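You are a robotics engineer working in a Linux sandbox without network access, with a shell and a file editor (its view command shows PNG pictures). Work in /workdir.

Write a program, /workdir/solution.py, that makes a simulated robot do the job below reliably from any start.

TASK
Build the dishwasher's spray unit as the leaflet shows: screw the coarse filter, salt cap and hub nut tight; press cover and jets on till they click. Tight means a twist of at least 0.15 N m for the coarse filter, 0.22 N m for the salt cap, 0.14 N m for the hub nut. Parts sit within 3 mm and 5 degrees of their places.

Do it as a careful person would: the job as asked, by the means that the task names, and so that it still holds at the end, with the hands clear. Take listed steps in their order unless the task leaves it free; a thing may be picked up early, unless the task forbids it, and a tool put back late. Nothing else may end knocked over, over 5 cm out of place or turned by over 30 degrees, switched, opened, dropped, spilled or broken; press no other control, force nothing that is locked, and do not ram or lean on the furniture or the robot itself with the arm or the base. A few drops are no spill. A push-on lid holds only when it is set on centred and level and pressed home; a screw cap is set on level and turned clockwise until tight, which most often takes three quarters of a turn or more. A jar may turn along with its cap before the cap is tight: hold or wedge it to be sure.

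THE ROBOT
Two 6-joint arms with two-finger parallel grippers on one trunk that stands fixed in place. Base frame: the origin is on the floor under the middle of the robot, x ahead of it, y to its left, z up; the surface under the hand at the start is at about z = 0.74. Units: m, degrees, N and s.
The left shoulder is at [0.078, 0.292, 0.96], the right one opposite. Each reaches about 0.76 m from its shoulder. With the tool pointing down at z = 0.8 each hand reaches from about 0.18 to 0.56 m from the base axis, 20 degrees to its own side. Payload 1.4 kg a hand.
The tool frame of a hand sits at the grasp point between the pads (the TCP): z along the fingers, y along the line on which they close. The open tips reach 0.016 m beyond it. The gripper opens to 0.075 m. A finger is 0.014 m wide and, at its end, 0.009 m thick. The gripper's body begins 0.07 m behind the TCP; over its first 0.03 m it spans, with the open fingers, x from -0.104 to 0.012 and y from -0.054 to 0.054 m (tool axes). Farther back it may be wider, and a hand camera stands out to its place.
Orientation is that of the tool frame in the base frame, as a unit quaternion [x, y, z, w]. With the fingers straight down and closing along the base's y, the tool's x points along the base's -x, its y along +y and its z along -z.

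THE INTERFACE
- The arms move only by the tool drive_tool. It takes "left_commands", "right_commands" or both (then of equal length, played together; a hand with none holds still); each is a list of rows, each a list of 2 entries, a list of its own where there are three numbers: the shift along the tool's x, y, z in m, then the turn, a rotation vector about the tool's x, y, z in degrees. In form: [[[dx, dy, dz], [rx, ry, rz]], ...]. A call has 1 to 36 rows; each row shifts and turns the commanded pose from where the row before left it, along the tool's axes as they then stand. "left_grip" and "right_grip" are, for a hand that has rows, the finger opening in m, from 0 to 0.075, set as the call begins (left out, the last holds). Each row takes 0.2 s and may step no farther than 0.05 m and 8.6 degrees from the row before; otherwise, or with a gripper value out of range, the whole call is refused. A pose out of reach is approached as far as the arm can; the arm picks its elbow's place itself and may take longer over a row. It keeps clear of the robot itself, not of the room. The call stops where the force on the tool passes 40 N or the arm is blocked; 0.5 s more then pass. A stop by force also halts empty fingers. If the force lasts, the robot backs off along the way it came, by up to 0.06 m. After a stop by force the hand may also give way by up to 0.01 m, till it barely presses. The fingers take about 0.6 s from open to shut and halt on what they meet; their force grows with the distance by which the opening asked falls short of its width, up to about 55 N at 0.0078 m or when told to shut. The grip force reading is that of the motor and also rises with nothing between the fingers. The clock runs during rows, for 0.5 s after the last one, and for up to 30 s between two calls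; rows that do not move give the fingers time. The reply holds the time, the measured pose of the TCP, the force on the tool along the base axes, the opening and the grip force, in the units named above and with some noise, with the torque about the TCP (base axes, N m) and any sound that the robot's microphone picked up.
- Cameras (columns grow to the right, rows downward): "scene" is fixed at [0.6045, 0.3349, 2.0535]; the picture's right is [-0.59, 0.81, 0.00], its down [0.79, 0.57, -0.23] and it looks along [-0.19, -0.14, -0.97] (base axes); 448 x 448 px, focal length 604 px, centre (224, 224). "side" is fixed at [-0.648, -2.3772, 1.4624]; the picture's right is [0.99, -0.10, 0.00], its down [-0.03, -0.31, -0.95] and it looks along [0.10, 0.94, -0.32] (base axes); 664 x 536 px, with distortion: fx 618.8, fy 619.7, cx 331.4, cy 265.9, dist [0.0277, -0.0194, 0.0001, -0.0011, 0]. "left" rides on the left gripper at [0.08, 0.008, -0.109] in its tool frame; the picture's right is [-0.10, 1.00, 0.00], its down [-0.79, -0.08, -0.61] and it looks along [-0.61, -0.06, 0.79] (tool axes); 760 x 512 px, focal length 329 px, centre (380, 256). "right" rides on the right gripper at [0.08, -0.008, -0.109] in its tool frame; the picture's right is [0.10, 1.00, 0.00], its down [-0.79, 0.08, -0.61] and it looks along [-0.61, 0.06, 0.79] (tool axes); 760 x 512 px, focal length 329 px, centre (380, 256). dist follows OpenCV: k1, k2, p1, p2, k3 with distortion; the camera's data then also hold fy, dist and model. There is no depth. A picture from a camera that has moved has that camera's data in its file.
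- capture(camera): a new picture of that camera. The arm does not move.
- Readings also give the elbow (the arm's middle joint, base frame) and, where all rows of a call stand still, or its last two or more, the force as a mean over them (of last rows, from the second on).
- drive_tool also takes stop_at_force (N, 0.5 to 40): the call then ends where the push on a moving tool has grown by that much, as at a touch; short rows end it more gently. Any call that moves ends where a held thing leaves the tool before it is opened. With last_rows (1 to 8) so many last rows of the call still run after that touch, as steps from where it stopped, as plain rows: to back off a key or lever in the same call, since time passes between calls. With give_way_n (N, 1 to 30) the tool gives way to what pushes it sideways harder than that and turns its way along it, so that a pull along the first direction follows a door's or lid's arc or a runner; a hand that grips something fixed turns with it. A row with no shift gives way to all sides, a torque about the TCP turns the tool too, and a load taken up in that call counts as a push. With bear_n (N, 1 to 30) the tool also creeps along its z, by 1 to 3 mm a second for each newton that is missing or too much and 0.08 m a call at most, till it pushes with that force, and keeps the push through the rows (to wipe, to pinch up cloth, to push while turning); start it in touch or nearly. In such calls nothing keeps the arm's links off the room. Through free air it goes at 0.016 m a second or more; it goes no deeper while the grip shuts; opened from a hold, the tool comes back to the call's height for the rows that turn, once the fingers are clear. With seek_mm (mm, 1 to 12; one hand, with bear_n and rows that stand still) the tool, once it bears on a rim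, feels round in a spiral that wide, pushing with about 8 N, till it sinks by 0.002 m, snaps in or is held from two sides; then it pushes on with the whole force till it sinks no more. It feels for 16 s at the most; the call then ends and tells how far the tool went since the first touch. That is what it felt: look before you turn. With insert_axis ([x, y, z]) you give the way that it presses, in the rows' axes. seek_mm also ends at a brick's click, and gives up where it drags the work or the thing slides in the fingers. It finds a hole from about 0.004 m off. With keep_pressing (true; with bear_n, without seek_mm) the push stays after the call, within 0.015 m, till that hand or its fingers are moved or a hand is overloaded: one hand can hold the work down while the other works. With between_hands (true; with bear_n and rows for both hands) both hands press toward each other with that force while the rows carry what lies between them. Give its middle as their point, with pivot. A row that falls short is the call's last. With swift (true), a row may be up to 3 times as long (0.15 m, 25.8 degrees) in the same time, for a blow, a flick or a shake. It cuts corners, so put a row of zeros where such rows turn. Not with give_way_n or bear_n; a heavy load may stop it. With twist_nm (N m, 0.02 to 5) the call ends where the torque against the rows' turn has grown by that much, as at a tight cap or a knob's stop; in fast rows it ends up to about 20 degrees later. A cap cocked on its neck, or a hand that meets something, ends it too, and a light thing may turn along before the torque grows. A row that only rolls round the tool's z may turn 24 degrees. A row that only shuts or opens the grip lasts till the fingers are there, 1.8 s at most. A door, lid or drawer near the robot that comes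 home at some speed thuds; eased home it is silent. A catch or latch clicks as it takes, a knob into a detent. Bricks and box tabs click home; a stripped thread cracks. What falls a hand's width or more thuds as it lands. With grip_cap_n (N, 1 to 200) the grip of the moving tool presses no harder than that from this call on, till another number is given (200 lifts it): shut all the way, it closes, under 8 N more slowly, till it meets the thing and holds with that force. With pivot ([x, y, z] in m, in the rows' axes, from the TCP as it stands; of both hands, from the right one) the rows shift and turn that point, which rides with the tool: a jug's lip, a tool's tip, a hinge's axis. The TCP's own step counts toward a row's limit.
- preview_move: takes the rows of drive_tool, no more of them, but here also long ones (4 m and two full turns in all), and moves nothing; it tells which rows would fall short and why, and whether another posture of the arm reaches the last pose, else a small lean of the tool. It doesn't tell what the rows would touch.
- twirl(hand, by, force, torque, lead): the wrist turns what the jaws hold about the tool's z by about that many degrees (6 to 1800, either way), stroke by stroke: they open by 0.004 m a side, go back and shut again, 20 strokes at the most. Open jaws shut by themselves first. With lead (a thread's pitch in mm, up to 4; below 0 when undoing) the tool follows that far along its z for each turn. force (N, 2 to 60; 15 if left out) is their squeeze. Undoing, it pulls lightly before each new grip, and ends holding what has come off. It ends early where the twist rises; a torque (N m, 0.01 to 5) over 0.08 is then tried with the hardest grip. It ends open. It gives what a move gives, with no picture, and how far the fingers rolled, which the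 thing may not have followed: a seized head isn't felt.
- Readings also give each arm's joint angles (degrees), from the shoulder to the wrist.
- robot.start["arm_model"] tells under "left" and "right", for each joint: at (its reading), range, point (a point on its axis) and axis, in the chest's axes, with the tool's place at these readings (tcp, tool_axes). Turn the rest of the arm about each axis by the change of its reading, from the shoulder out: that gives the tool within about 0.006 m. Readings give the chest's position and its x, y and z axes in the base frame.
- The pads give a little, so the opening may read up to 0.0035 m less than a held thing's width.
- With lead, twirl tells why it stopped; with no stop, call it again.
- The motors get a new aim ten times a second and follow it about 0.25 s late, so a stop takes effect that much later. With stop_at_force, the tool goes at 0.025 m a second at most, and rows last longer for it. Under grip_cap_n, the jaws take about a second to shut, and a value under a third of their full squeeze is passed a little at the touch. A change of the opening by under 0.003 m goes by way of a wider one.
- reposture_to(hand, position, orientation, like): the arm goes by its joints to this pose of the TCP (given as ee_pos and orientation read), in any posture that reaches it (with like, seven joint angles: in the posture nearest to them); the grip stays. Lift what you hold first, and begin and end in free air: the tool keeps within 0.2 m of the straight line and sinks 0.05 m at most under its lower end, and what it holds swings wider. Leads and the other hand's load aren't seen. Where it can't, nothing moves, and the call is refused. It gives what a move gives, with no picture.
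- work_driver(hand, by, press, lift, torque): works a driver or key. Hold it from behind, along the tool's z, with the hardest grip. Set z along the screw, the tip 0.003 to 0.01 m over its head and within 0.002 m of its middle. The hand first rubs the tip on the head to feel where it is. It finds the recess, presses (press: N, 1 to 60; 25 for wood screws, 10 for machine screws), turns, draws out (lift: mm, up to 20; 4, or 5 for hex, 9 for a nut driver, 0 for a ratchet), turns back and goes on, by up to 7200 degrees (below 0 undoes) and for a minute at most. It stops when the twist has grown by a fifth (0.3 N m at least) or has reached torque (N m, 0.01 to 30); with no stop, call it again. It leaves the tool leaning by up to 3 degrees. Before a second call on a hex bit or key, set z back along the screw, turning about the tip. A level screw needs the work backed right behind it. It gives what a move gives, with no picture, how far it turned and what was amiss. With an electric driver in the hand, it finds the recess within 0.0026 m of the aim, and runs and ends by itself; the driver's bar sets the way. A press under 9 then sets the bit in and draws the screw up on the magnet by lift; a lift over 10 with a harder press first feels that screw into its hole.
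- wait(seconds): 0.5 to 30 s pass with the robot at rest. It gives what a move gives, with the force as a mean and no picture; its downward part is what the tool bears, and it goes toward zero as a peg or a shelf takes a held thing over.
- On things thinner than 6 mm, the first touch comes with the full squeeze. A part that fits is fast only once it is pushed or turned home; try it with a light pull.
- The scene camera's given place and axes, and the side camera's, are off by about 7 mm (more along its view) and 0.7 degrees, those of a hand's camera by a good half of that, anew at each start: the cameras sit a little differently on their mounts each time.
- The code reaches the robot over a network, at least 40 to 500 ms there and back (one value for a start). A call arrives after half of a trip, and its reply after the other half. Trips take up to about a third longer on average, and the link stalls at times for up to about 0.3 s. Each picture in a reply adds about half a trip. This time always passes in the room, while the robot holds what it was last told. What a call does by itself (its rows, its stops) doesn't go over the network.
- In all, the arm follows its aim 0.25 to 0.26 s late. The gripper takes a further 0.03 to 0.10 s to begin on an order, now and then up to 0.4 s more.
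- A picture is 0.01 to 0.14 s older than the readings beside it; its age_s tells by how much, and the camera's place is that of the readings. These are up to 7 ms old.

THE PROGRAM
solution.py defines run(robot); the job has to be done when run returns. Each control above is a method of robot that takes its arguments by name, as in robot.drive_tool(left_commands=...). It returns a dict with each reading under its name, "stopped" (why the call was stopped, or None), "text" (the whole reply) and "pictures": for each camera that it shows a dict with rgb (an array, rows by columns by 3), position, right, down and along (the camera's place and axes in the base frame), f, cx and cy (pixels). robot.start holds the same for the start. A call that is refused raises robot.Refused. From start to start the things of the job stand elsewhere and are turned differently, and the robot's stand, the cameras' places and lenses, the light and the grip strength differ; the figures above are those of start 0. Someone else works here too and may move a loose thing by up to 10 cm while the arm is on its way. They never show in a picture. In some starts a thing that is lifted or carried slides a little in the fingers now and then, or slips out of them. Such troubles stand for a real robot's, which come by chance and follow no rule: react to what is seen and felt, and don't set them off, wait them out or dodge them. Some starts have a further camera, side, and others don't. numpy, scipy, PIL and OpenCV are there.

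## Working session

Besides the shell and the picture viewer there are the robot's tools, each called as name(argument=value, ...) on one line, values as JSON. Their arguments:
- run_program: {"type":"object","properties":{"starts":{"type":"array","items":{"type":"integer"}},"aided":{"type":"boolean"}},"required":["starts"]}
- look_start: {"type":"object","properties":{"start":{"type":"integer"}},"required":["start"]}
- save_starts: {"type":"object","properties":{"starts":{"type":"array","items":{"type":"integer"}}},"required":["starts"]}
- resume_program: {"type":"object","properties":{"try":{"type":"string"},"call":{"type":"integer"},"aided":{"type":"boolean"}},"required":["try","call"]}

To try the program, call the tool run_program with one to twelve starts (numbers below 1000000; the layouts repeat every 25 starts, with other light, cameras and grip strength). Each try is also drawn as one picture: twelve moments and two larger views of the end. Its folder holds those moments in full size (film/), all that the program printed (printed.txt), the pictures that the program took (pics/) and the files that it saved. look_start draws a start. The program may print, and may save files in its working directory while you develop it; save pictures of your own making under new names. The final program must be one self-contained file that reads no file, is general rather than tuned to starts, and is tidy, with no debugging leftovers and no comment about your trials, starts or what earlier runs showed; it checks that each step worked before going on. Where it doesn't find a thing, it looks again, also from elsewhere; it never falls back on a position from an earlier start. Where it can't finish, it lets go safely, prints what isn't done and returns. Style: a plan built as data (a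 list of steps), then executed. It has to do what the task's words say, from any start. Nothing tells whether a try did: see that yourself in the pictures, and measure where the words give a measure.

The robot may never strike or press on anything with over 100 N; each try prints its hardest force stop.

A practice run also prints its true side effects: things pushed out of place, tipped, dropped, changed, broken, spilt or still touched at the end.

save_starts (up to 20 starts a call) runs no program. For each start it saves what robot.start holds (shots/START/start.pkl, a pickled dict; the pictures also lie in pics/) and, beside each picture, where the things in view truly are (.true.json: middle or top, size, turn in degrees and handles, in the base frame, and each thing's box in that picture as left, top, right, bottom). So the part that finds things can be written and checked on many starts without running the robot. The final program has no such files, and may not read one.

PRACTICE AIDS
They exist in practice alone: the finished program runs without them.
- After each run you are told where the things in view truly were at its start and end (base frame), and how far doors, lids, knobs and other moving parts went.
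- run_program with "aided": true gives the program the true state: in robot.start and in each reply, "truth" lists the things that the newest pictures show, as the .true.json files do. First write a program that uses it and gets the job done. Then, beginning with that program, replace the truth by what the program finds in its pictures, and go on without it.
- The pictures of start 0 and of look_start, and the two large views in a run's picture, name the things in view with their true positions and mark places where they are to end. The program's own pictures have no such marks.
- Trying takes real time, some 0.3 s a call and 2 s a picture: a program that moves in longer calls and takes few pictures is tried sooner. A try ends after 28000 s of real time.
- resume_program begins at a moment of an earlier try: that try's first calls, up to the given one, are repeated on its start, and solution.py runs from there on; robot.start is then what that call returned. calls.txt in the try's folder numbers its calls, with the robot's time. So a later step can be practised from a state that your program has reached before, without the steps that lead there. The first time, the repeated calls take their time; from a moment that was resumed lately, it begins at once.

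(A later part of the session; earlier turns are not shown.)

```bash
cd /workdir; cat src/vision.py
```

```text
# ---------------------------------------------------------------- pictures

OPPONENT = np.float32([(1 / 3, 1 / 3, 1 / 3), (1, -1, 0), (0.5, 0.5, -1)])


def spread(shift, degrees):
    """A covariance for a pose: shift in mm and turn in degrees, each as one number or one for each axis."""
    return np.diag(np.r_[np.ones(3) * shift / 1000, np.radians(np.ones(3) * degrees)] ** 2 + 1e-12)


def reframed(covariance, rotation):
    both = np.kron(np.eye(2), rotation)
    return both @ covariance @ both.T


def sample(image, pixels):
    flat = pixels.astype(np.float32).reshape(len(pixels), -1, 2)
    return cv2.remap(image, flat, None, cv2.INTER_LINEAR, borderMode=cv2.BORDER_REPLICATE).reshape(pixels.shape[:-1] + image.shape[2:])


def contrast(step, cue):
    """How well colour steps (inside minus outside) agree with the cues; with no cue, any step counts."""
    return np.where(cue.any(-1), np.sum(step * cue, -1), np.linalg.norm(step * (1, 1.3, 1.3), axis=-1))


def hidden(eye, points, things, margin=0.001):
    """Which points lie behind the things, given as pairs of shape and pose."""
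    behind = np.zeros(len(points), bool)
    for shape, at in things:
        behind |= shape.hides(apply(inverse(at), eye), apply(inverse(at), points), margin)
    return behind


@dataclass
class Fit:
    pose: np.ndarray
    information: np.ndarray = None
    share: float = 0.0
    count: int = 0

    def good(self, share=0.6, count=12):
        return self.share >= share and self.count >= count


class Picture:
    """A hand camera's picture, white-balanced on the grey fingers, with that camera's pose and the pixels that they leave free."""

    def __init__(self, shot, camera, mount, width):
        self.f, self.centre, self.camera = shot["f"], np.array([shot["cx"], shot["cy"]]) - 0.5, mount
        hand = np.zeros(shot["rgb"].shape[:2], np.uint8)
        for side in (1, -1):
            beyond = np.array([(0.006, 0.026, -0.060), (0.006, 0.026, -0.085), (-0.06, 0.002, -0.085), (-0.06, 0.002, -0.04)])
            corners = np.vstack([finger_corners(width, side), (beyond + (0, width / 2, 0)) * (1, side, 1)])
            cv2.fillPoly(hand, [np.int32(self.project(corners) + 0.5)], 1)
        grey = np.median(shot["rgb"][:380][hand[:380] > 0], 0) + 1
        self.rgb = shot["rgb"].astype(np.float32) * np.float32(grey.mean() / grey)
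        self.colour = self.rgb @ OPPONENT.T
        rail = self.project([(0.006, -0.07, -0.058), (0.006, 0.07, -0.058), (0.006, 0.07, -0.1), (0.006, -0.07, -0.1)])
        cv2.fillPoly(hand, [np.int32(rail)], 1)
        self.free = cv2.dilate(hand, np.ones((7, 7), np.uint8)) == 0
        self.free[:2] = self.free[430:] = self.free[:, :2] = self.free[:, -2:] = False
        self.camera = camera

    def project(self, points):
        local = apply(inverse(self.camera), points)
        return local[..., :2] / np.maximum(local[..., 2:], 0.005) * self.f + self.centre

    def shows(self, pixels):
        whole = np.clip(pixels + 0.5, 0, np.array(self.free.shape[::-1]) - 1).astype(int)
        return self.free[whole[..., 1], whole[..., 0]]

    def screens(self, shape, at, others):
        """Those of the other things that may stand between the camera and this one."""
        def cone(shape, at):
            ray = apply(at, shape.bounds.mean(0)) - self.camera[:3, 3]
            sine = np.linalg.norm(np.ptp(shape.bounds, axis=0)) / 2 / np.linalg.norm(ray)
            return unit(ray), np.arcsin(sine) if sine < 1 else np.pi
        ray, half = cone(shape, at)
        return [other for other in others if np.arccos(min(1, cone(*other)[0] @ ray)) < half + cone(*other)[1] + 0.05]

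    def edges(self, shape, at, others=(), masked=True):
        """The shape's edge points that should show: their indices, places, pixels and outward normals in the picture."""
        eye = apply(inverse(at), self.camera[:3, 3])
        local, out, seen = shape.outline(eye)
        seen &= ~shape.hides(eye, local + 0.0008 * out + 0.002 * unit(eye - local))
        points = apply(at, local)
        pixels = self.project(points)
        if masked:
            seen &= self.shows(pixels)
        seen[seen] = ~hidden(self.camera[:3, 3], points[seen], others)
        index = np.flatnonzero(seen)
        along = unit(self.project(apply(at, local[index] + 1e-4 * shape.edges[index, 3:6])) - pixels[index])
        normals = along[:, ::-1] * (-1, 1)
        outward = self.project(apply(at, local[index] + 1e-4 * out[index])) - pixels[index]
        return index, points[index], pixels[index], normals * np.sign(np.sum(normals * outward, 1, keepdims=True))

    def probe(self, pixels, normals, offsets):
        """The colours across each edge point at these offsets, averaged a little along the edge."""
        along = normals[:, ::-1] * (-1, 1)
        line = pixels[:, None] + offsets[:, None] * normals[:, None]
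        return sum(sample(self.colour, line + step * along[:, None]) for step in (-1.2, 0, 1.2)) / 3

    def sweep(self, shape, at, reach, others=(), masked=True):
        """Slides the shape's outline over the picture, up to reach pixels: the best score and its shift."""
        index, _, pixels, normals = self.edges(shape, at, others, masked)
        if len(index) < 8:
            return 0.0, np.zeros(2)
        keep = slice(None, None, 1 + len(index) // 110)
        pixels, normals, cues = pixels[keep], normals[keep], shape.edges[index[keep], 14:]
        steps = np.linspace(-reach, reach, 2 * min(15, int(reach / 1.5 + 0.99)) + 1)
        shifts = np.stack(np.meshgrid(steps, steps), -1).reshape(-1, 2)
        gap = max(1.8, reach / 15)
        moved = pixels[:, None] + shifts
        step = sample(self.colour, moved - gap * normals[:, None]) - sample(self.colour, moved + gap * normals[:, None])
        strength = np.maximum(contrast(step, cues[:, None]), 0)
        score = np.mean(strength / (strength + 25) * (self.shows(moved) if masked else 1), 0)
        best = np.argmax(score * (1 - 0.1 * np.sum(shifts ** 2, 1) / max(reach, 1) ** 2))
        return score[best], shifts[best]

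    def fit(self, shape, start, covariance, others=(), reach=0.0, masked=True, guess=None):
        """The pose near start (known to within covariance) at which the shape's edges lie on the picture's."""
        at, stiffness, bias = start if guess is None else guess, np.linalg.inv(covariance), 0.0
        prior = np.block([[stiffness, np.zeros((6, 1))], [np.zeros((1, 6)), 1 / 0.25 ** 2]])
        others = self.screens(shape, at, others)
        shift = self.sweep(shape, at, reach, others, masked)[1] if reach else np.zeros(2)
        for span in (7, 5, 4, 3, 2.5, 2, 2) if reach else (4, 3, 2.5, 2, 2):
            index, points, pixels, normals = self.edges(shape, at, others, masked)
            if len(index) < 6:
                return Fit(start)
            offsets = np.arange(-span - 1.5, span + 1.6, 0.5)
            colours = self.probe(pixels + shift, normals, offsets)
            strength = contrast(colours[:, :-4] - colours[:, 4:], shape.edges[index, None, 14:])
            before, middle, after = strength[:, :-2], strength[:, 1:-1], strength[:, 2:]
            peaks = np.where((middle >= before) & (middle > after), np.maximum(middle, 0), 0)
            best = np.arange(len(index)), np.argmax(np.sqrt(peaks) * np.exp(-(offsets[3:-3] / span) ** 2), 1)
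            fine = 0.25 * (before[best] - after[best]) / (before[best] - 2 * middle[best] + after[best] - 1e-6)
            gaps = offsets[3:-3][best[1]] + np.clip(fine, -0.25, 0.25) + normals @ shift - bias
            clear = np.clip((peaks[best] - 4) / 16, 0, 1)

            local = apply(inverse(self.camera), points)
            slope = np.c_[normals, -np.sum(normals * local[:, :2], 1) / local[:, 2]] * self.f / local[:, 2:] @ self.camera[:3, :3].T
            jacobian = np.c_[slope, np.cross(points - at[:3, 3], slope), np.ones(len(index))]
            misses, error = gaps - normals @ shift, np.r_[difference(at, start), bias]
            for _ in range(3):
                weights = clear / (1 + (misses / (0.35 * span)) ** 2) ** 2 / 0.7 ** 2
                normal = jacobian.T @ (weights[:, None] * jacobian)
                step = np.linalg.solve(normal + prior, jacobian.T @ (weights * gaps) - prior @ error)
                misses = gaps - jacobian @ step
            at, bias, shift = nudged(at, step[:6]), bias + step[6], np.zeros(2)
        hits = (np.abs(misses) < 1.0) & (clear > 0.15)
        information = normal[:6, :6] - np.outer(normal[:6, 6], normal[:6, 6]) / (normal[6, 6] + prior[6, 6])
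        return Fit(at, information, hits.mean(), int(hits.sum()))

    def plan(self, height, low, high, cell, others=(), steep=0.45):
        """This picture's colours as seen from straight above on a level plane, where they are valid, and their places."""
        xs, ys = (np.arange(a, b, cell) for a, b in zip(low, high))
        points = np.stack([*np.meshgrid(xs, ys, indexing="ij"), np.full((len(xs), len(ys)), height)], -1)
        pixels = self.project(points)
        valid = self.shows(pixels) & (unit(self.camera[:3, 3] - points)[..., 2] > steep)
        valid[valid] = ~hidden(self.camera[:3, 3], points[valid], others)
        return sample(cv2.blur(self.colour, (2, 2)), pixels + 0.5), valid, points


def ring_mean(image, valid, inner, outer, cell):
    """The mean of a plan view over a ring around each cell, and the share of that ring that is valid."""
    size = int(outer / cell + 1)
    radius = np.hypot(*np.mgrid[-size:size + 1, -size:size + 1]) * cell
    kernel = np.float32(np.clip((outer - radius) / cell + 0.5, 0, 1) * (np.clip((radius - inner) / cell + 0.5, 0, 1) if inner else 1))
    total, share = (cv2.filter2D(np.float32(a), -1, kernel / kernel.sum(), borderType=cv2.BORDER_CONSTANT) for a in (image * valid, valid))
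    return total / np.maximum(share, 0.05), share


def peaks_of(score, least, apart, most):
    """The cells of the highest peaks of a score, apart cells from each other."""
    score, found = score.copy(), []
    while len(found) < most and score.max() > least:
        i, j = np.unravel_index(np.argmax(score), score.shape)
        found.append((i, j))
        score[max(0, i - apart):i + apart + 1, max(0, j - apart):j + apart + 1] = least
    return found


def find_tub(picture):
    """Looks for the salt neck, a light ring with dark inside and around it, and turns the tub's outline about it."""
    cell, fits = 0.002, []
    colour, valid, points = picture.plan(NECK_TOP, (-0.3, -0.7), (0.4, 0.7), cell)
    light = np.log(colour[..., 0] + 10)
    (inside, _), (ring, seen), (around, _) = (ring_mean(light, valid, *band, cell) for band in ((0, 0.012), (0.016, 0.020), (0.025, 0.031)))
    for i, j in peaks_of((ring - np.maximum(inside, around)) * (seen > 0.6), 0.12, 10, 3):
        starts = [pose(points[i, j] - turn(Z, angle) @ (*NECK, NECK_TOP), turn(Z, angle)) for angle in range(-80, 81, 4)]
        scores = np.array([[picture.sweep(TUB, at, 9)[0] * len(picture.edges(TUB, at)[0]) ** 0.5] for at in starts])
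        for k, _ in peaks_of(scores, 0, 1, 3):
            fit = picture.fit(TUB, starts[k], spread(10, 3), reach=10)
            fits.append(picture.fit(TUB, starts[k], spread(10, 3), reach=4, guess=fit.pose))
            if fits[-1].good(0.86, 150):
                return fits[-1]
    return Fit(pose())


def find_fingers(picture, width, depths):
    """Where the tool lies in a picture whose camera stands at its supposed mount."""
    shape, view = fingers_shape(width), picture.camera[:3, 2]
    starts = sorted((pose(depth * view) for depth in depths), key=lambda at: -picture.sweep(shape, at, 30, masked=False)[0])
    fits = [picture.fit(shape, pose(), spread(4, 0.3), reach=30, masked=False, guess=start) for start in starts[:3]]
    fits = [picture.fit(shape, pose(), spread(4, 0.3), reach=4, masked=False, guess=fit.pose) for fit in fits]
    return max(fits, key=lambda fit: fit.count)


def likeness(picture, colour, points, paint):
    """From 0 to 1, how well a plan view matches a paint; white must also outshine the bench around it. Also which cells have the bench behind them."""
    light, eye = colour[..., 0], picture.camera[:3, 3]
    backed = eye[0] + (points[..., 0] - eye[0]) * eye[2] / (eye[2] - points[..., 2]) > BENCH_EDGE
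    match = np.clip(1.6 - np.linalg.norm(colour[..., 1:] / (3 * light[..., None] + 10) - paint[:2], axis=-1) / paint[2], 0, 1)
    if paint is WHITE_PAINT and backed.any():
        ground = np.where(backed, light, np.median(light[backed]))
        match *= np.clip(5 * light / (cv2.medianBlur(np.uint8(np.minimum(ground, 255)), 35) + 1.0) - 5.1, 0, 1)
    return match, backed


@lru_cache(maxsize=None)
def stencil(kind, angle, cell):
    """A filter that weighs a part's top view against a band around it."""
    size = int(kind.radius / cell) + 6
    grid = np.stack([*np.mgrid[-size:size + 1, -size:size + 1] * cell, np.zeros((2 * size + 1,) * 2)], -1)
    inside = np.uint8(kind.shape.hides(100 * Z, grid.reshape(-1, 3) @ turn(Z, angle)).reshape(grid.shape[:2]))
    away = cv2.distanceTransform(1 - inside, cv2.DIST_L2, 3)
    band = (away > 1.5) & (away < 5)
    return np.float32(inside / inside.sum() - band / band.sum())


def candidates(picture, kind, level, area, others):
    """The poses within an area, standing at that level, at which the picture has a patch of a part's colour and form."""
    cell = 0.002 if kind.radius < 0.05 else 0.004
    colour, valid, points = picture.plan(level + kind.face, *area, cell, others)
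    match = np.float32((likeness(picture, colour, points, kind.paint)[0] - 0.5) * valid)
    angles = np.arange(0, kind.period or 1, 5 if kind.radius > 0.12 else 10)
    scores = np.array([cv2.filter2D(match, -1, stencil(kind, angle, cell), borderType=cv2.BORDER_CONSTANT) for angle in angles])
    for i, j in peaks_of(scores.max(0) * (points[..., 0] > BENCH_EDGE), 0.33, int(kind.radius / cell), 30 if kind.paint is WHITE_PAINT else 5):
        starts = [pose(points[i, j] - kind.face * Z, turn(Z, angle)) for angle in angles[scores[:, i, j] > 0.9 * scores[:, i, j].max()]]
        near = picture.screens(kind.shape, starts[0], others)
        yield max(starts, key=lambda at: picture.sweep(kind.shape, at, 4, near)[0]) if kind.period else starts[0]


def painted(picture, kind, at, others):
    """Whether a part's visible top has its colour; a white one must be lighter than the bench on all sides."""
    reach = np.ones(2) * max(kind.radius, 0.036)
    colour, valid, points = picture.plan(at[2, 3] + kind.face, at[:2, 3] - reach, at[:2, 3] + reach, 0.002, others, 0.2)
    match, backed = (values[valid] for values in likeness(picture, colour, points, kind.paint))
    colour, points = colour[valid], apply(inverse(at), points[valid]) * (1, 1, 0)
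    top = kind.shape.hides(100 * Z, points, -0.001)
    if not top.any() or match[top].mean() < 0.5:
        return False
    if kind.paint is WHITE_PAINT:
        band, sector = backed & (np.abs(np.hypot(*points.T[:2]) - kind.radius - 0.005) < 0.003), angle_about(Z, X, points) // 45
        return all(np.median(colour[band & (sector == k), 0]) < 0.93 * np.median(colour[top, 0]) for k in np.unique(sector[band]))
    return True
```

```bash
cd /workdir; cat src/arm.py src/world.py
```

```text
# ---------------------------------------------------------------- arms

JOINTS = [0, 1, 3, 4, 5, 6]
DOWN = np.diag([-1.0, 1.0, -1.0])
OPEN = 0.075
PLAY = np.array([0.13, 0.25, 0.17, 0.22, 0.22, 0.2])   # degrees by which each joint trails its command
STIFFNESS = 620    # N for each metre by which the command lies below what the tool touches
LEAST_ELBOW = 25   # degrees; a straighter arm follows badly
STILL = [[0, 0, 0], [0, 0, 0]]


def exact(axes):
    """The rotation nearest to three rounded axes."""
    return Rotation.from_matrix(np.transpose(axes)).as_matrix()


def camera_of(shot):
    return pose(shot["position"], exact([shot["right"], shot["down"], shot["along"]]))


def eased(length, pace):
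    """The shares of a way at each row, for a soft start and end."""
    return (1 - np.cos(np.linspace(0, np.pi, int(1.5 * length / pace) + 2)[1:, None])) / 2


class Chain:
    """An arm's kinematics as its motors know them: a swivel, three parallel joints and a wrist. Angles in degrees."""

    def __init__(self, model, chest):
        self.home, self.limits, points, axes = (np.array(model[key], float)[JOINTS] for key in ("at", "range", "point", "axis"))
        self.limits[2, 0] = LEAST_ELBOW
        self.points, self.axes = apply(chest, points), unit(axes) @ chest[:3, :3].T
        self.tool = chest @ pose(model["tcp"], exact(model["tool_axes"]))
        self.wrist = self.points[5] + self.axes[5] * dot(self.points[4] - self.points[5], self.axes[5])

    def forward(self, joints):
        T = self.tool
        for i in reversed(range(6)):
            rotation = turn(self.axes[i], joints[..., i] - self.home[i])
            T = pose(self.points[i] - rotation @ self.points[i], rotation) @ T
        return T

    def solve(self, T):
        """The joints for poses; where one is too far, the elbow's angle lies below its limit."""
        (swivel, hinge, _, _, side, shaft), points = self.axes, self.points
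        rotation = T[..., :3, :3] @ self.tool[:3, :3].T
        wrist = T[..., :3, 3] + turned(rotation, self.wrist - self.tool[:3, 3]) - points[0]
        swing = angle_about(swivel, self.wrist - points[0], wrist)
        rotation, wrist = turn(swivel, -swing) @ rotation, points[0] + turned(turn(swivel, -swing), wrist)
        new_shaft = turned(rotation, shaft)
        new_side = unit(np.cross(hinge, new_shaft)) * np.sign(dot(side, np.cross(hinge, shaft)))
        pitch = angle_about(hinge, side, new_side)
        yaw = angle_about(new_side, turned(turn(hinge, pitch), shaft), new_shaft)
        roll = angle_about(new_shaft, new_side, turned(rotation, side))
        span = wrist + turned(turn(hinge, pitch), points[3] - self.wrist) - points[1]
        upper, fore, span = (v - dot(v, hinge)[..., None] * hinge for v in (points[2] - points[1], points[3] - points[2], span))
        cosine = (dot(span, span) - dot(upper, upper) - dot(fore, fore)) / (2 * np.sqrt(dot(upper, upper) * dot(fore, fore)))
        elbow = np.degrees(np.arccos(np.clip(cosine, -1, 1))) - angle_about(hinge, upper, fore)
        kept = np.maximum(elbow, LEAST_ELBOW - self.home[2])
        shoulder = angle_about(hinge, upper + turned(turn(hinge, kept), fore), span)
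        return wrap(self.home + np.stack([swing, shoulder, elbow, pitch - shoulder - kept, yaw, roll], -1))

    def slack(self, joints):
        """How many degrees the joints stay within their limits."""
        return np.minimum(joints - self.limits[:, 0], self.limits[:, 1] - joints).min(-1)


class Arm:
    """One arm. Its errors (joint offsets, sag, base, camera mount) turn readings into true poses and back."""

    DOUBT = np.r_[[0.4] * 3, [2.2] * 3, [0.0015] * 3, np.radians([0.15, 0.3, 0.2]), [0.004] * 3, np.radians([0.3] * 3)]
    EASY = np.array([0.0, 30, 90, 60, 90, 0])

    def __init__(self, robot, hand):
        self.robot, self.hand, self.side = robot, hand, 1 if hand == "left" else -1
        start = robot.start
        self.chain = Chain(start["arm_model"][hand], pose(start["chest position"], exact(start["chest axes"])))
        self.leaning, self.mount_offsets = np.zeros(6), []
        self.part, self.grip, self.hold, self.parked, self.sounds = None, None, None, False, []
        self.calibrate(np.zeros(len(self.DOUBT)), pose())
        self.read(start)
        self.given_mount = inverse(self.reading) @ camera_of(start["pictures"][hand])

    def read(self, reply):
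        self.reply, self.width, self.force = reply, reply[self.hand + "_width"], reply[self.hand + "_wrist_force"]
        self.sounds += re.findall(r"snap|click|pop|crack|thud", str(reply.get("heard")))
        self.reading = pose(reply[self.hand + "_ee_pos"], Rotation.from_quat(reply[self.hand + "_orientation"]).as_matrix())
        self.joints = self.chain.solve(self.reading)

    def rest(self):
        """Waits till the arm has stopped swinging."""
        for _ in range(8):
            before = self.reading
            self.read(self.robot.wait(seconds=0.5))
            if np.abs(difference(self.reading, before)[:3]).max() < 0.00025:
                break

    def capture(self):
        """Takes a picture at rest. The camera's place in it is the newest and finest reading of the arm."""
        self.rest()
        shot = self.robot.capture(camera=self.hand)["pictures"][self.hand]
        self.mount_offsets.append(difference(inverse(self.reading) @ camera_of(shot), self.given_mount))
        self.joints = self.chain.solve(camera_of(shot) @ inverse(nudged(self.given_mount, np.median(self.mount_offsets, 0))))
        return shot

    def bend(self, joints, errors):
        """By how much the joints truly differ from their readings: their offsets, and the sag under the arm's weight."""
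        slopes = np.concatenate([np.cumsum(joints[..., 1:4], -1) - (0, 14, 0), 90 - joints[..., 4:5]], -1)
        return errors[:6] + np.sin(np.radians(slopes)) @ np.diag([0, 0.55, 0.25, 0.9, 0.4, 0])[1:5]

    def base(self, errors):
        """Where the arm is truly mounted, given that its readings are nearly right in an easy posture."""
        lean = rot(errors[9:12] + (0, -0.0168, 0))
        read, bent = self.chain.forward(np.array([self.EASY, self.EASY + self.bend(self.EASY, errors)]))[:, :3, 3]
        return pose(read - lean @ bent + errors[6:9] + (-0.0006, 0, 0.0016), lean)

    def bent(self, joints, errors):
        return self.chain.forward(joints + self.bend(joints, errors))

    def true(self, joints):
        """Where the tool is at these readings, in the tub's frame."""
        return self.stand @ self.bent(joints, self.errors)

    def mount(self, errors=None):
        return nudged(self.given_mount, (self.errors if errors is None else errors)[12:])

    def calibrate(self, errors, tub):
        self.errors, self.stand = errors, inverse(tub) @ self.base(errors)

    def aim(self, T):
        """The joint readings at which the tool truly is at T."""
        joints = self.chain.solve(inverse(self.stand) @ T)
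        return joints - self.bend(joints - self.errors[:6], self.errors)

    def reaches(self, T, spare=1.0):
        return self.chain.slack(self.aim(T)) > spare

    @property
    def tool(self):
        return self.true(self.joints)

    @property
    def twist(self):
        """The torque against a clockwise turn, with the joints' friction in it."""
        return self.reply[self.hand + "_moment"][2]

    @property
    def gripping(self):
        return abs(self.width - self.grip.width + 0.0015) < 0.004

    @property
    def held(self):
        """Where the part in the hand is."""
        return self.tool @ inverse(self.hold)

    def call(self, rows, grip=None, **options):
        self.read(self.robot.drive_tool(**{self.hand + "_commands": rows}, **({} if grip is None else {self.hand + "_grip": float(grip)}), **options))
        return self.reply

    def follow(self, path, grip=None, play=PLAY, **options):
        """Leads the joints through a path, a row for each step, with the command ahead by the play of each joint."""
        last, commands = self.joints, [self.joints + play * self.leaning]
        for joints in path:
            moving = np.abs(joints - last) > 0.025
            self.leaning, last = np.where(moving, np.sign(joints - last), self.leaning), np.where(moving, joints, last)
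            commands.append(last + play * self.leaning)
        poses = self.chain.forward(np.array(commands))
        rows = []
        for A, B in zip(poses, poses[1:]):
            step = difference(B, A)
            count = int(max(np.linalg.norm(step[:3]) / 0.049, np.linalg.norm(step[3:]) / np.radians(8.4))) + 1
            for k in range(count):
                back = (rot(step[3:] * k / count) @ A[:3, :3]).T
                rows.append([(back @ step[:3] / count).tolist(), np.degrees(back @ step[3:] / count).tolist()])
        for k in range(0, len(rows), 36):
            if self.call(rows[k:k + 36], grip, **options)["stopped"]:
                break
        return self.reply["stopped"]

    def line(self, start, end, pace):
        """The joints along a straight way, drawn in where it is out of reach."""
        step = difference(end, start)
        return self.within_limits(self.aim(nudged(start, eased(max(np.linalg.norm(step[:3]), 0.3 * np.linalg.norm(step[3:])), pace) * step)))

    def sweep(self, start, end, pace):
        """The joints on their own straight way between two poses."""
        start, end = self.within_limits(self.aim(start)), self.within_limits(self.aim(end))
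        step = difference(self.true(end), self.true(start))
        return start + eased(max(np.linalg.norm(step[:3]), np.abs(end - start).max() / 190), pace) * (end - start)

    def within_limits(self, joints):
        return np.clip(joints, self.chain.limits[:, 0], self.chain.limits[:, 1] - 0.5)

    def go(self, goal, pace=0.01, grip=None, **options):
        return self.follow(self.line(self.tool, goal, pace), grip, **options)

    def push(self, depth, force):
        """Goes down by about that much, or till it pushes with that force. Returns whether it met it."""
        stopped = self.go(shifted(self.tool, -(depth + force / (0.8 * STIFFNESS)) * Z), 0.004, stop_at_force=force)
        self.relax()
        return bool(stopped)

    def relax(self):
        """Takes the weight off whatever the tool bears on."""
        for _ in range(4):
            if self.force[2] > 3:
                self.go(shifted(self.tool, 0.8 * self.force[2] / STIFFNESS * Z))

    def miss(self, goal):
        step = difference(goal, self.tool)
        return max(np.linalg.norm(step[:2]), 0.5 * abs(step[2]), 0.04 * np.linalg.norm(step[3:]))

    def settle(self, goal, tolerance=0.0004, tries=9):
        """Takes out what friction has left of a move, in ever smaller steps. Gives up where something is in the way."""
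        strained = 0
        for _ in range(tries):
            miss = self.miss(goal)
            if miss < tolerance:
                break
            gain = 1 if miss > 0.002 else np.array([0.7, 0.7, 0.45, 0.3, 0.3, 0.3])
            stopped = self.follow(self.line(self.tool, nudged(self.tool, gain * difference(goal, self.tool)), 0.005), play=PLAY / 2)
            strained = strained + miss if self.miss(goal) > max(0.003, 0.8 * miss) else 0
            if stopped or strained > 0.008:
                break
        return self.miss(goal)

    def approach(self, goal, pace, force, tolerance, grip=None):
        """Goes to a pose among things. Returns whether it got there. Friction stops it too, but then the next try gets farther."""
        stalls = 0
        for more in 0, 3, 3, 4, 5, 5:
            before = self.miss(goal)
            stopped = self.go(goal, pace, grip, stop_at_force=force + more)
            if more or stopped: note("approach", bool(stopped), mm(self.tool, goal), self.force)
            if self.miss(goal) < (0.003 if stopped else 0.005):
                return self.settle(goal, tolerance, 9 if tolerance < 0.001 else 5) < 0.003
            stalls += self.miss(goal) > before - 0.001
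            if stalls > 1:
                break
        return False


class Calibration:
    """Finds the errors of both arms and the tub's place from all sightings of the tub and of the fingers."""

    def __init__(self, arms):
        self.arms, self.place, self.sightings = arms, np.array([0.4, 0, 0]), {arm: ([], []) for arm in arms}
        for arm in arms:
            arm.calibrate(arm.errors, self.tub)

    @staticmethod
    def on_bench(place):
        return pose((*place[:2], BENCH), turn(Z, place[2]))

    @property
    def tub(self):
        return self.on_bench(self.place)

    def seen(self, arm, is_tub):
        return len(self.sightings[arm][is_tub])

    def add(self, arm, camera, fit, is_tub):
        """A fit made with the camera supposed there: of the tub in the room, or of the fingers in the tool's frame."""
        noise = np.linalg.inv(spread(0.6, 0.12) if is_tub else spread(0.3, 0.25))
        values, vectors = np.linalg.eigh(noise - noise @ np.linalg.solve(fit.information + noise, noise))
        if is_tub and not any(self.seen(other, True) for other in self.arms):
            self.place = np.r_[(self.tub @ fit.pose)[:2, 3], heading(self.tub @ fit.pose)]
        self.sightings[arm][is_tub].append((arm.joints, inverse(camera) @ fit.pose, (vectors * np.sqrt(np.maximum(values, 0))).T))

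    def misses(self, guess):
        misses = [(guess[:3] - self.place) * 1e-3]
        for arm, errors in zip(self.arms, np.split(guess[3:] * np.tile(Arm.DOUBT, 2), 2)):
            for is_tub, sightings in enumerate(self.sightings[arm]):
                if sightings:
                    joints, seen, weights = map(np.array, zip(*sightings))
                    seen = arm.mount(errors) @ seen
                    if is_tub:
                        seen = inverse(self.on_bench(guess)) @ arm.base(errors) @ arm.bent(joints, errors) @ seen
                    miss = turned(weights, difference(seen, pose()))
                    size = dot(miss, miss)[:, None] + 1e-9
                    misses.append((miss * np.sqrt(30 * np.log1p(size / 30) / size)).ravel())
        return np.concatenate(misses + [guess[3:]])

    def solve(self):
        guess = np.concatenate([self.place] + [arm.errors / Arm.DOUBT for arm in self.arms])
        guess = least_squares(self.misses, guess, x_scale="jac", max_nfev=12, ftol=1e-4).x
        self.place = guess[:3]
        for arm, errors in zip(self.arms, np.split(guess[3:], 2)):
            arm.calibrate(errors * Arm.DOUBT, self.tub)


# ---------------------------------------------------------------- what stands where

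@dataclass(eq=False)
class Part:
    kind: Kind
    pose: np.ndarray = None   # in the tub's frame; None while it is not known
    loose: bool = True        # False once it is in a hand or mounted
    shunned: tuple = ()       # poses of the tool in which it has been tried


class Scene:
    """The parts' places as the pictures so far have shown them."""

    def __init__(self, trunk):
        self.fixed = [(TUB, pose()), (FIXTURES, pose()), LEAFLET, (TRUNK, trunk)]
        self.parts = [Part(kind) for kind in KINDS.values() for _ in range(2 if "jet" in kind.name else 1)]
        self.rest, self.blade = self.named("washer rest")[0], self.named("spray arm")[0]

    def named(self, name):
        return [part for part in self.parts if part.kind.name == name]

    def things(self, *but):
        return self.fixed + [(part.kind.shape, part.pose) for part in self.parts if part.pose is not None and part not in but]

    def level(self, kind, at):
        """The height at which a part would stand there: on the bench, or for a ring on the rest's bar."""
        if kind.face > 0.007 or kind.period:
            return 0.0
        return REST_TOP * (self.rest.pose is None or np.all(np.abs(apply(inverse(self.rest.pose), at[:3, 3])[:2]) < (0.062, 0.014)))

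    def recognise(self, picture, part, at, flattest=0.5):
        """The part's pose if the picture shows it at about that one, and whether the place was in plain view."""
        kind, others = part.kind, picture.screens(part.kind.shape, at, self.things(part))
        whole = len(picture.edges(kind.shape, at, masked=False)[0])
        shown = len(picture.edges(kind.shape, at, others)[0]) / max(whole, 1)
        steep = unit(picture.camera[:3, 3] - at[:3, 3])[2]
        if shown < 0.55 or steep < flattest:
            return None, False
        doubt = spread((8, 8, 1.5 * (kind.radius > 0.05)), (0, 0, 8 * bool(kind.period)))
        fit = picture.fit(kind.shape, at, doubt, others, reach=9)
        if kind.period:
            fit = picture.fit(kind.shape, at, doubt, others, reach=3, guess=fit.pose)
        if fit.good(0.64, 0.45 * whole) and (painted(picture, kind, fit.pose, others) or part.pose is not None and fit.share > 0.82):
            return fit.pose, True
        return None, shown > 0.8 and steep > 0.6

    def free(self, part, at):
        """Whether the part could stand there without being in or on a fixture or a larger thing."""
        cores = [apply(at, part.kind.spheres[:, :3] * (1, 1, flat)) for flat in (1, 0.1)]
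        smaller = [other for other in self.parts[self.parts.index(part):] if other.kind is not part.kind]
        return all(np.mean(shape.distance(apply(inverse(there), core)) < 0) < 0.25 for shape, there in self.things(part, *smaller) for core in cores)

    def update(self, picture):
        """Follows the loose parts that a picture shows and searches it for missing ones. Returns those it saw."""
        seen = []
        for part in (part for part in self.parts if part.loose):
            found = None
            if part.pose is not None:
                part.pose[2, 3] = self.level(part.kind, part.pose)
                found, plain = self.recognise(picture, part, part.pose)
                part.pose = found if plain else part.pose
            if part.pose is not None and not self.free(part, part.pose):
                part.pose = found = None
            if part.pose is None:
                part.pose = found = self.search(picture, part)
            if found is not None:
                found[2, 3] = self.level(part.kind, found)
                seen.append(part)
        return seen

    def search(self, picture, part):
        for level in {self.level(part.kind, self.rest.pose), 0.0} if self.rest.pose is not None else {self.level(part.kind, pose())}:
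            for at in candidates(picture, part.kind, level, AREA, self.fixed[:1]):
                if self.level(part.kind, at) == level and self.free(part, at):
                    found = self.recognise(picture, part, at)[0]
                    if found is not None and self.free(part, found):
                        return found
        return None
```

```bash
cd /workdir; cat src/planner.py src/job.py
```

```text
# ---------------------------------------------------------------- choosing poses and ways

HOVER = 0.07        # from where a part is looked at before it is gripped
YAWS = pose(rotation=turn(Z, np.arange(0.0, 360, 6)))
TILTS = (0, 7, -7, 11, 14, -14, 18, 21, -21, 25, 29, 34, 39, 43)
SKIM = 0.009        # the height at which a cup is drawn over the bench and the tub's feet
NEVER = 1e3         # the cost of what cannot be done


class Failure(Exception):
    """A step, or an attempt at it, cannot go on."""


class Missing(Failure):
    """A search of the whole bench has not shown a part."""


def attitude(yaw, tilt):
    """The tool pointing down, leaning toward its camera by tilt."""
    return turn(Z, np.asarray(yaw, float)) @ turn(-Y, np.asarray(tilt, float)) @ DOWN


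def hold_for(grip, yaw, tilt, roll=0.0):
    """The tool's pose in a part's frame: its fingertips at the grip's height, and their pads across the part's middle."""
    rotation = attitude(0, tilt)
    lowest = min((rotation @ (x, 0, TIP))[2] for x in (-0.007, 0.007))
    pad = rotation @ (0, 0, TIP - 0.005)
    return pose((*grip.xy, grip.height), turn(Z, float(yaw)) @ turn(X, float(roll))) @ pose((-pad[0], 0, -lowest), rotation)


def gaps(tools, spheres, things, ground=0.0):
    """For each pose of the tool, how far each of its spheres stays from the bench and the things, up to 0.04 m."""
    centres, radii = np.ascontiguousarray(apply(tools, spheres[:, :3]).reshape(-1, 3).T), np.tile(spheres[:, 3], len(tools))
    nearest = np.minimum(centres[2] - ground, radii + 0.04)
    for shape, at in things:
        local = at[:3, :3].T @ centres - (at[:3, 3] @ at[:3, :3])[:, None]
        near = np.maximum(shape.bounds[0, :, None] - local, local - shape.bounds[1, :, None]).max(0) < nearest
        if near.any():
            nearest[near] = np.minimum(nearest[near], shape.distance(local[:, near].T))
    return (nearest - radii).reshape(len(tools), len(spheres))


def strain(arm, tools):
    """The cost of tool poses for the joints: it grows toward their limits and toward a straight elbow."""
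    joints = arm.aim(tools)
    slack, elbow = arm.chain.slack(joints), joints[..., 2]
    straight = np.maximum(50 - elbow, 0) / 15 + 1.5 * np.maximum(31 - elbow, 0)
    return np.where(slack > 1, 4 / np.maximum(slack, 1) + straight + np.abs(joints[..., 5]) / 400, NEVER)


def cost_of(arm, ways, width, things, firm=99):
    """The cost of short ways of the hand, given as (choices, poses along the way, 4, 4). So many first poses must be in reach."""
    spheres = hand_spheres(width)
    costs, room = np.zeros(len(ways)), np.full((len(ways), len(spheres)), 0.04)
    for k, tools in enumerate(np.swapaxes(ways, 0, 1)):
        left = costs < NEVER
        if left.any():
            costs[left] = np.maximum(costs[left], np.minimum(strain(arm, tools[left]), NEVER if k < firm else 25))
            left = costs < NEVER
            room[left] = np.minimum(room[left], gaps(tools[left], spheres, things))
            costs[room.min(1) < -0.002] = NEVER
    tightest = room[:, spheres[:, 2] < -0.015].min(1)
    costs += 15 * (room.min(1) < -0.0005) + 12 * np.clip(1 - tightest / 0.007, 0, 2) ** 2
    return costs + np.sum(np.clip(1 - room / 0.012, 0, 2) ** 3, 1)


def screened(camera, kind, at, things):
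    """The share of a part's outline that the things hide from a camera."""
    local, _, seen = kind.shape.outline(apply(inverse(at), camera[:3, 3]))
    return hidden(camera[:3, 3], apply(at, local[seen][::3]), things).mean()


def pick_costs(arm, kind, places, grip, hold, things):
    """The cost of gripping a part at each of these places, coming along the fingers with the part in view."""
    tools = places @ hold
    ways = [tools, shifted(tools, 0.02 * Z)] + [tools @ pose(-back * Z) for back in (0.015, 0.04, HOVER)]
    costs = cost_of(arm, np.stack(ways, 1), grip.opening, things, 3)
    for k in np.flatnonzero(costs < min(costs.min() + 3, NEVER)):
        costs[k] += 3 * screened(ways[-1][k] @ arm.mount(), kind, places[k], things[:1])
    return costs


def place_costs(arm, places, grip, hold, rise, things, swing=0):
    """The cost of bringing a held part down on each of these places from that height, turning it and letting it go."""
    ways = [shifted(places @ hold, up * Z) for up in np.linspace(0, rise, 3)]
    ways += [places @ pose(rotation=turn(Z, -angle)) @ hold for angle in np.linspace(0, swing, int(np.ceil(abs(swing) / 33)) + 1)[1:]]
    return cost_of(arm, np.stack(ways, 1), grip.opening, things)


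def route(arm, goal, spheres, things, pace):
    """Joints that lead up, across and down to a pose, clear of the things and above any that may have been moved."""
    start, ways = arm.tool, []
    allowed = min(0.012, gaps(np.array([start, goal]), spheres, things).min()) - 0.003
    ground = 0.05 if np.linalg.norm(difference(goal, start) * (1, 1, 0, 0.1, 0.1, 0.1)) > 0.03 else -1
    shoulder = apply(arm.stand, arm.chain.points[0]) * (1, 1, 0)
    for height in np.arange(min(start[2, 3], goal[2, 3]), 0.36, 0.025):
        above, beyond = (shifted(T, max(0, height - T[2, 3]) * Z) for T in (start, goal))
        legs, middle = (arm.line(start, above, pace), arm.line(beyond, goal, pace)), shoulder - 0.33 * unit(shoulder) + height * Z
        for via in ([], [pose(beyond[:3, 3], above[:3, :3])], [pose(above[:3, 3], beyond[:3, :3])],
                    [pose(middle, above[:3, :3]), pose(middle, beyond[:3, :3])]):
            stops = [above, *via, beyond]
            across = np.vstack([arm.sweep(a, b, pace) for a, b in zip(stops, stops[1:])])
            path = np.vstack([legs[0], across, legs[1]])
            needed = gaps(arm.true(path), spheres, things).min() - allowed
            wished = gaps(arm.true(across), spheres, things, ground).min() - 0.02 if ground > 0 else 0
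            if min(needed, wished) >= 0:
                return path
            ways.append((3 * min(needed, 0) + min(wished, 0) - 0.02 * height - 0.001 * len(via), needed, path))
    _, needed, path = max(ways, key=lambda way: way[0])
    if needed < -0.012:
        raise Failure("no free way for the " + arm.hand + " hand")
    return path


def sidestep(arm, hand, load, things):
    """The level shift after which a part that was just gripped can rise freely, as from under the tub's edge."""
    shifts = np.array([0 * X] + [far * turn(Z, angle) @ X for far in (0.008, 0.016, 0.03, 0.045) for angle in range(0, 360, 30)])
    costs = []
    for shift in shifts:
        along = gaps(shifted(arm.tool, np.linspace(0, 1, 4)[:, None] * shift + 0.003 * Z), np.vstack([hand, load]), things, -1).min(1)
        rising = shifted(arm.tool, shift + np.arange(0.012, 0.1, 0.012)[:, None] * Z)
        room = gaps(rising, np.vstack([hand, load]), things, -1).min()
        costs.append(np.linalg.norm(shift) + 6 * max(0, 0.006 - room) + 6 * max(0, min(along[0], 0.004) - along.min())
                     + 0.1 * (not arm.reaches(rising[0])))
    return shifts[np.argmin(costs)]


def viewpoints(arm, cells, things):
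    """Poses from which a hand can look over the bench, and which cells each of them shows well."""
    x, y, yaw, tilt = (g.ravel() for g in np.meshgrid(np.arange(-0.15, 0.25, 0.06), np.arange(-0.35, 0.36, 0.07), np.arange(0, 360, 30), (0, 15, 30)))
    tools = pose(np.c_[x, y, np.full(len(x), 0.17)], attitude(yaw, tilt))
    tools = tools[arm.chain.slack(arm.aim(tools)) > 5]
    tools = tools[gaps(tools, hand_spheres(OPEN), things).min(1) > 0.025]
    return tools, np.array([in_view(tool @ arm.mount(), cells, things) for tool in tools])


def in_view(camera, cells, things):
    """Which cells a hand's camera sees steeply, from near by and clear of its fingers."""
    local = apply(inverse(camera), cells)
    across, down = (local[:, :2] / np.maximum(local[:, 2:], 0.01)).T
    far = np.linalg.norm(local, axis=1)
    shown = (np.abs(across) < 1.0) & (-0.7 < down) & (down < -0.12) & (far < 0.45) & (camera[2, 3] > 0.68 * far)
    shown[shown] = ~hidden(camera[:3, 3], cells[shown], things, 0.004)
    return shown


# ---------------------------------------------------------------- looking

class Workplace:
    """The two arms, what they know of themselves and of the bench, and their moves through free air."""

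    def __init__(self, robot):
        self.robot, self.arms = robot, [Arm(robot, hand) for hand in ("left", "right")]
        self.calibration = Calibration(self.arms)
        self.scene = Scene(inverse(self.calibration.tub))
        self.cells = np.stack(np.meshgrid(*(np.arange(a + 0.05, b - 0.02, 0.015) for a, b in zip(*AREA)), 0.008), -1).reshape(-1, 3)
        self.views, self.busy = {}, self.arms[0]

    def other(self, arm):
        return self.arms[arm.side > 0]

    def obstacles(self, arm):
        return self.scene.things() + [(HAND, self.other(arm).tool)]

    def load(self, arm):
        """The spheres of what the hand holds, in the tool's frame."""
        if arm.part is None:
            return np.zeros((0, 4))
        return np.c_[apply(inverse(arm.hold), arm.part.kind.spheres[:, :3]), arm.part.kind.spheres[:, 3]]

    def travel(self, arm, goal, width=OPEN):
        """Brings a hand to a pose in free air. The other one makes room, unless it holds something."""
        if self.other(arm).part is None:
            self.park(self.other(arm))
        arm.parked, self.busy = False, arm
        self.fly(arm, goal, width)

    def park(self, arm):
        if not arm.parked:
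            goals = inverse(self.calibration.tub) @ pose([(0.24, arm.side * y, 1.03) for y in (0.365, 0.33, 0.295, 0.26)], attitude(arm.side * 20, 0))
            self.fly(arm, goals[np.argmax(np.minimum(gaps(goals, hand_spheres(OPEN), self.scene.fixed).min(1), 0.015))], OPEN)
            arm.parked = True

    def fly(self, arm, goal, width):
        spheres = np.vstack([hand_spheres(arm.width if arm.part else width), self.load(arm)])
        path = route(arm, goal, spheres, self.obstacles(arm), 0.03 if arm.part else 0.04)
        if arm.follow(path, None if arm.part else width):
            raise Failure(f"the {arm.hand} hand was stopped on its way: {arm.reply['stopped']}")
        arm.settle(goal, 0.003, 2)

    def picture(self, arm, shot, joints=None):
        return Picture(shot, arm.true(arm.joints if joints is None else joints) @ arm.mount(), arm.mount(), arm.width)

    def look(self, arm):
        """Takes a picture and learns from the fingers and the tub in it how the arm truly stands."""
        shot, calibration = arm.capture(), self.calibration
        if arm.width > OPEN - 0.003:
            picture = Picture(shot, arm.mount(), arm.mount(), arm.width)
            if calibration.seen(arm, False):
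                fit = picture.fit(fingers_shape(arm.width), pose(), spread(2, 0.3), reach=4, masked=False)
            else:
                fit = find_fingers(picture, arm.width, np.arange(-0.012, 0.013, 0.002))
            if fit.good(0.7):
                calibration.add(arm, picture.camera, fit, False)
                if calibration.seen(arm, False) == 1:
                    calibration.solve()
        picture, known = self.picture(arm, shot), calibration.seen(arm, True)
        others = self.scene.things()[3:] + ([(arm.part.kind.shape, arm.tool @ inverse(arm.hold))] if arm.part else [])
        doubt = spread(12, 3) if known < 3 else spread(4, 0.8)
        fit = picture.fit(TUB, pose(), doubt, others, reach=(45, 25, 20, 10)[min(known, 3)])
        fit = picture.fit(TUB, pose(), doubt, others, reach=4, guess=fit.pose)
        if not known and not fit.good(0.86, 150):
            fit = find_tub(picture)
        note("look", arm.hand, "tub %.2f %d" % (fit.share, fit.count), mm(fit.pose))
        if fit.good(0.84, 70):
            calibration.add(arm, picture.camera, fit, True)
            calibration.solve()
            self.scene.fixed[3] = TRUNK, inverse(calibration.tub)
        return shot

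    def facing(self, arm, target, distance, yaws, part=None):
        """A free pose in reach from which the hand's camera looks down on a point, and on a part there, if there is one."""
        rotations = attitude(*(g.ravel() for g in np.meshgrid(yaws, (0, 10, 20, 30, 40))))
        tools = pose(target - distance * rotations[:, :, 2], rotations)
        costs = strain(arm, tools) - 10 * unit((tools @ arm.mount())[:, :3, 3] - target)[:, 2]
        costs += NEVER * (gaps(tools, hand_spheres(OPEN), self.scene.things()).min(1) < 0.025)
        for k in np.flatnonzero(costs < NEVER / 2) if part else ():
            costs[k] += 30 * screened(tools[k] @ arm.mount(), part.kind, part.pose, self.scene.things(part))
        return tools[np.argmin(costs)] if costs.min() < NEVER / 2 else None

    def calibrate(self):
        """Finds the tub, and has each hand look at it from several sides."""
        for arm in self.arms:
            if arm.tool[2, 3] < 0.25:
                arm.go(shifted(arm.tool, (0.26 - arm.tool[2, 3]) * Z), 0.03)
            self.look(arm)
        for y in 0, -0.2, 0.2, -0.1, 0.1:
            if not any(self.calibration.seen(arm, True) for arm in self.arms):
                arm = self.arms[y <= 0]
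                self.travel(arm, self.facing(arm, np.array([0, y, 0.06]), 0.22, range(0, 360, 15)))
                self.look(arm)
        shots, target = [], np.array([0, -0.02, 0.08])
        for arm in self.arms:
            for k, (yaw, distance) in enumerate(((-60, 0.15), (60, 0.15), (0, 0.11), (-30, 0.18), (30, 0.18), (0, 0.2))):
                goal = self.facing(arm, target, distance, [yaw + angle_about(Z, X, target - apply(arm.stand, arm.chain.points[0]))])
                if goal is not None and (k < 3 or self.calibration.seen(arm, True) < 3):
                    self.travel(arm, goal)
                    shots.append((arm, self.look(arm), arm.joints))
            if self.calibration.seen(arm, True) < 2:
                raise Failure(f"the {arm.hand} hand's camera does not find the tub")
        return [self.picture(*shot) for shot in shots]

    def look_afresh(self):
        """Forgets where the loose parts are and finds them again."""
        parts = [part for part in self.scene.parts if part.loose]
        for part in parts:
            part.pose = None
        self.survey(parts)

    def survey(self, wanted, pictures=()):
        """Looks over the bench, each time where most is still unseen, till the wanted parts are all found."""
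        solid = self.scene.fixed[:1] + self.scene.fixed[3:]
        for arm in self.arms:
            if arm not in self.views:
                self.views[arm] = viewpoints(arm, self.cells, self.scene.fixed)
        unseen, used = np.ones(len(self.cells)), {arm: np.zeros(len(self.views[arm][0]), bool) for arm in self.arms}
        for picture in pictures:
            self.scene.update(picture)
            unseen[in_view(picture.camera, self.cells, solid)] *= 0.2
        for _ in range(24):
            if all(part.pose is not None for part in wanted):
                return
            gains = {arm: (self.views[arm][1] @ unseen) * ~used[arm] * (0.6 if arm.parked else 1) for arm in self.arms}
            arm = max(self.arms, key=lambda arm: gains[arm].max())
            best = np.argmax(gains[arm])
            used[arm][best] = True
            unseen[self.views[arm][1][best]] *= 0.1
            self.travel(arm, self.views[arm][0][best])
            self.scene.update(self.picture(arm, self.look(arm)))
            note("survey", arm.hand, [part.kind.name for part in wanted if part.pose is None])
```

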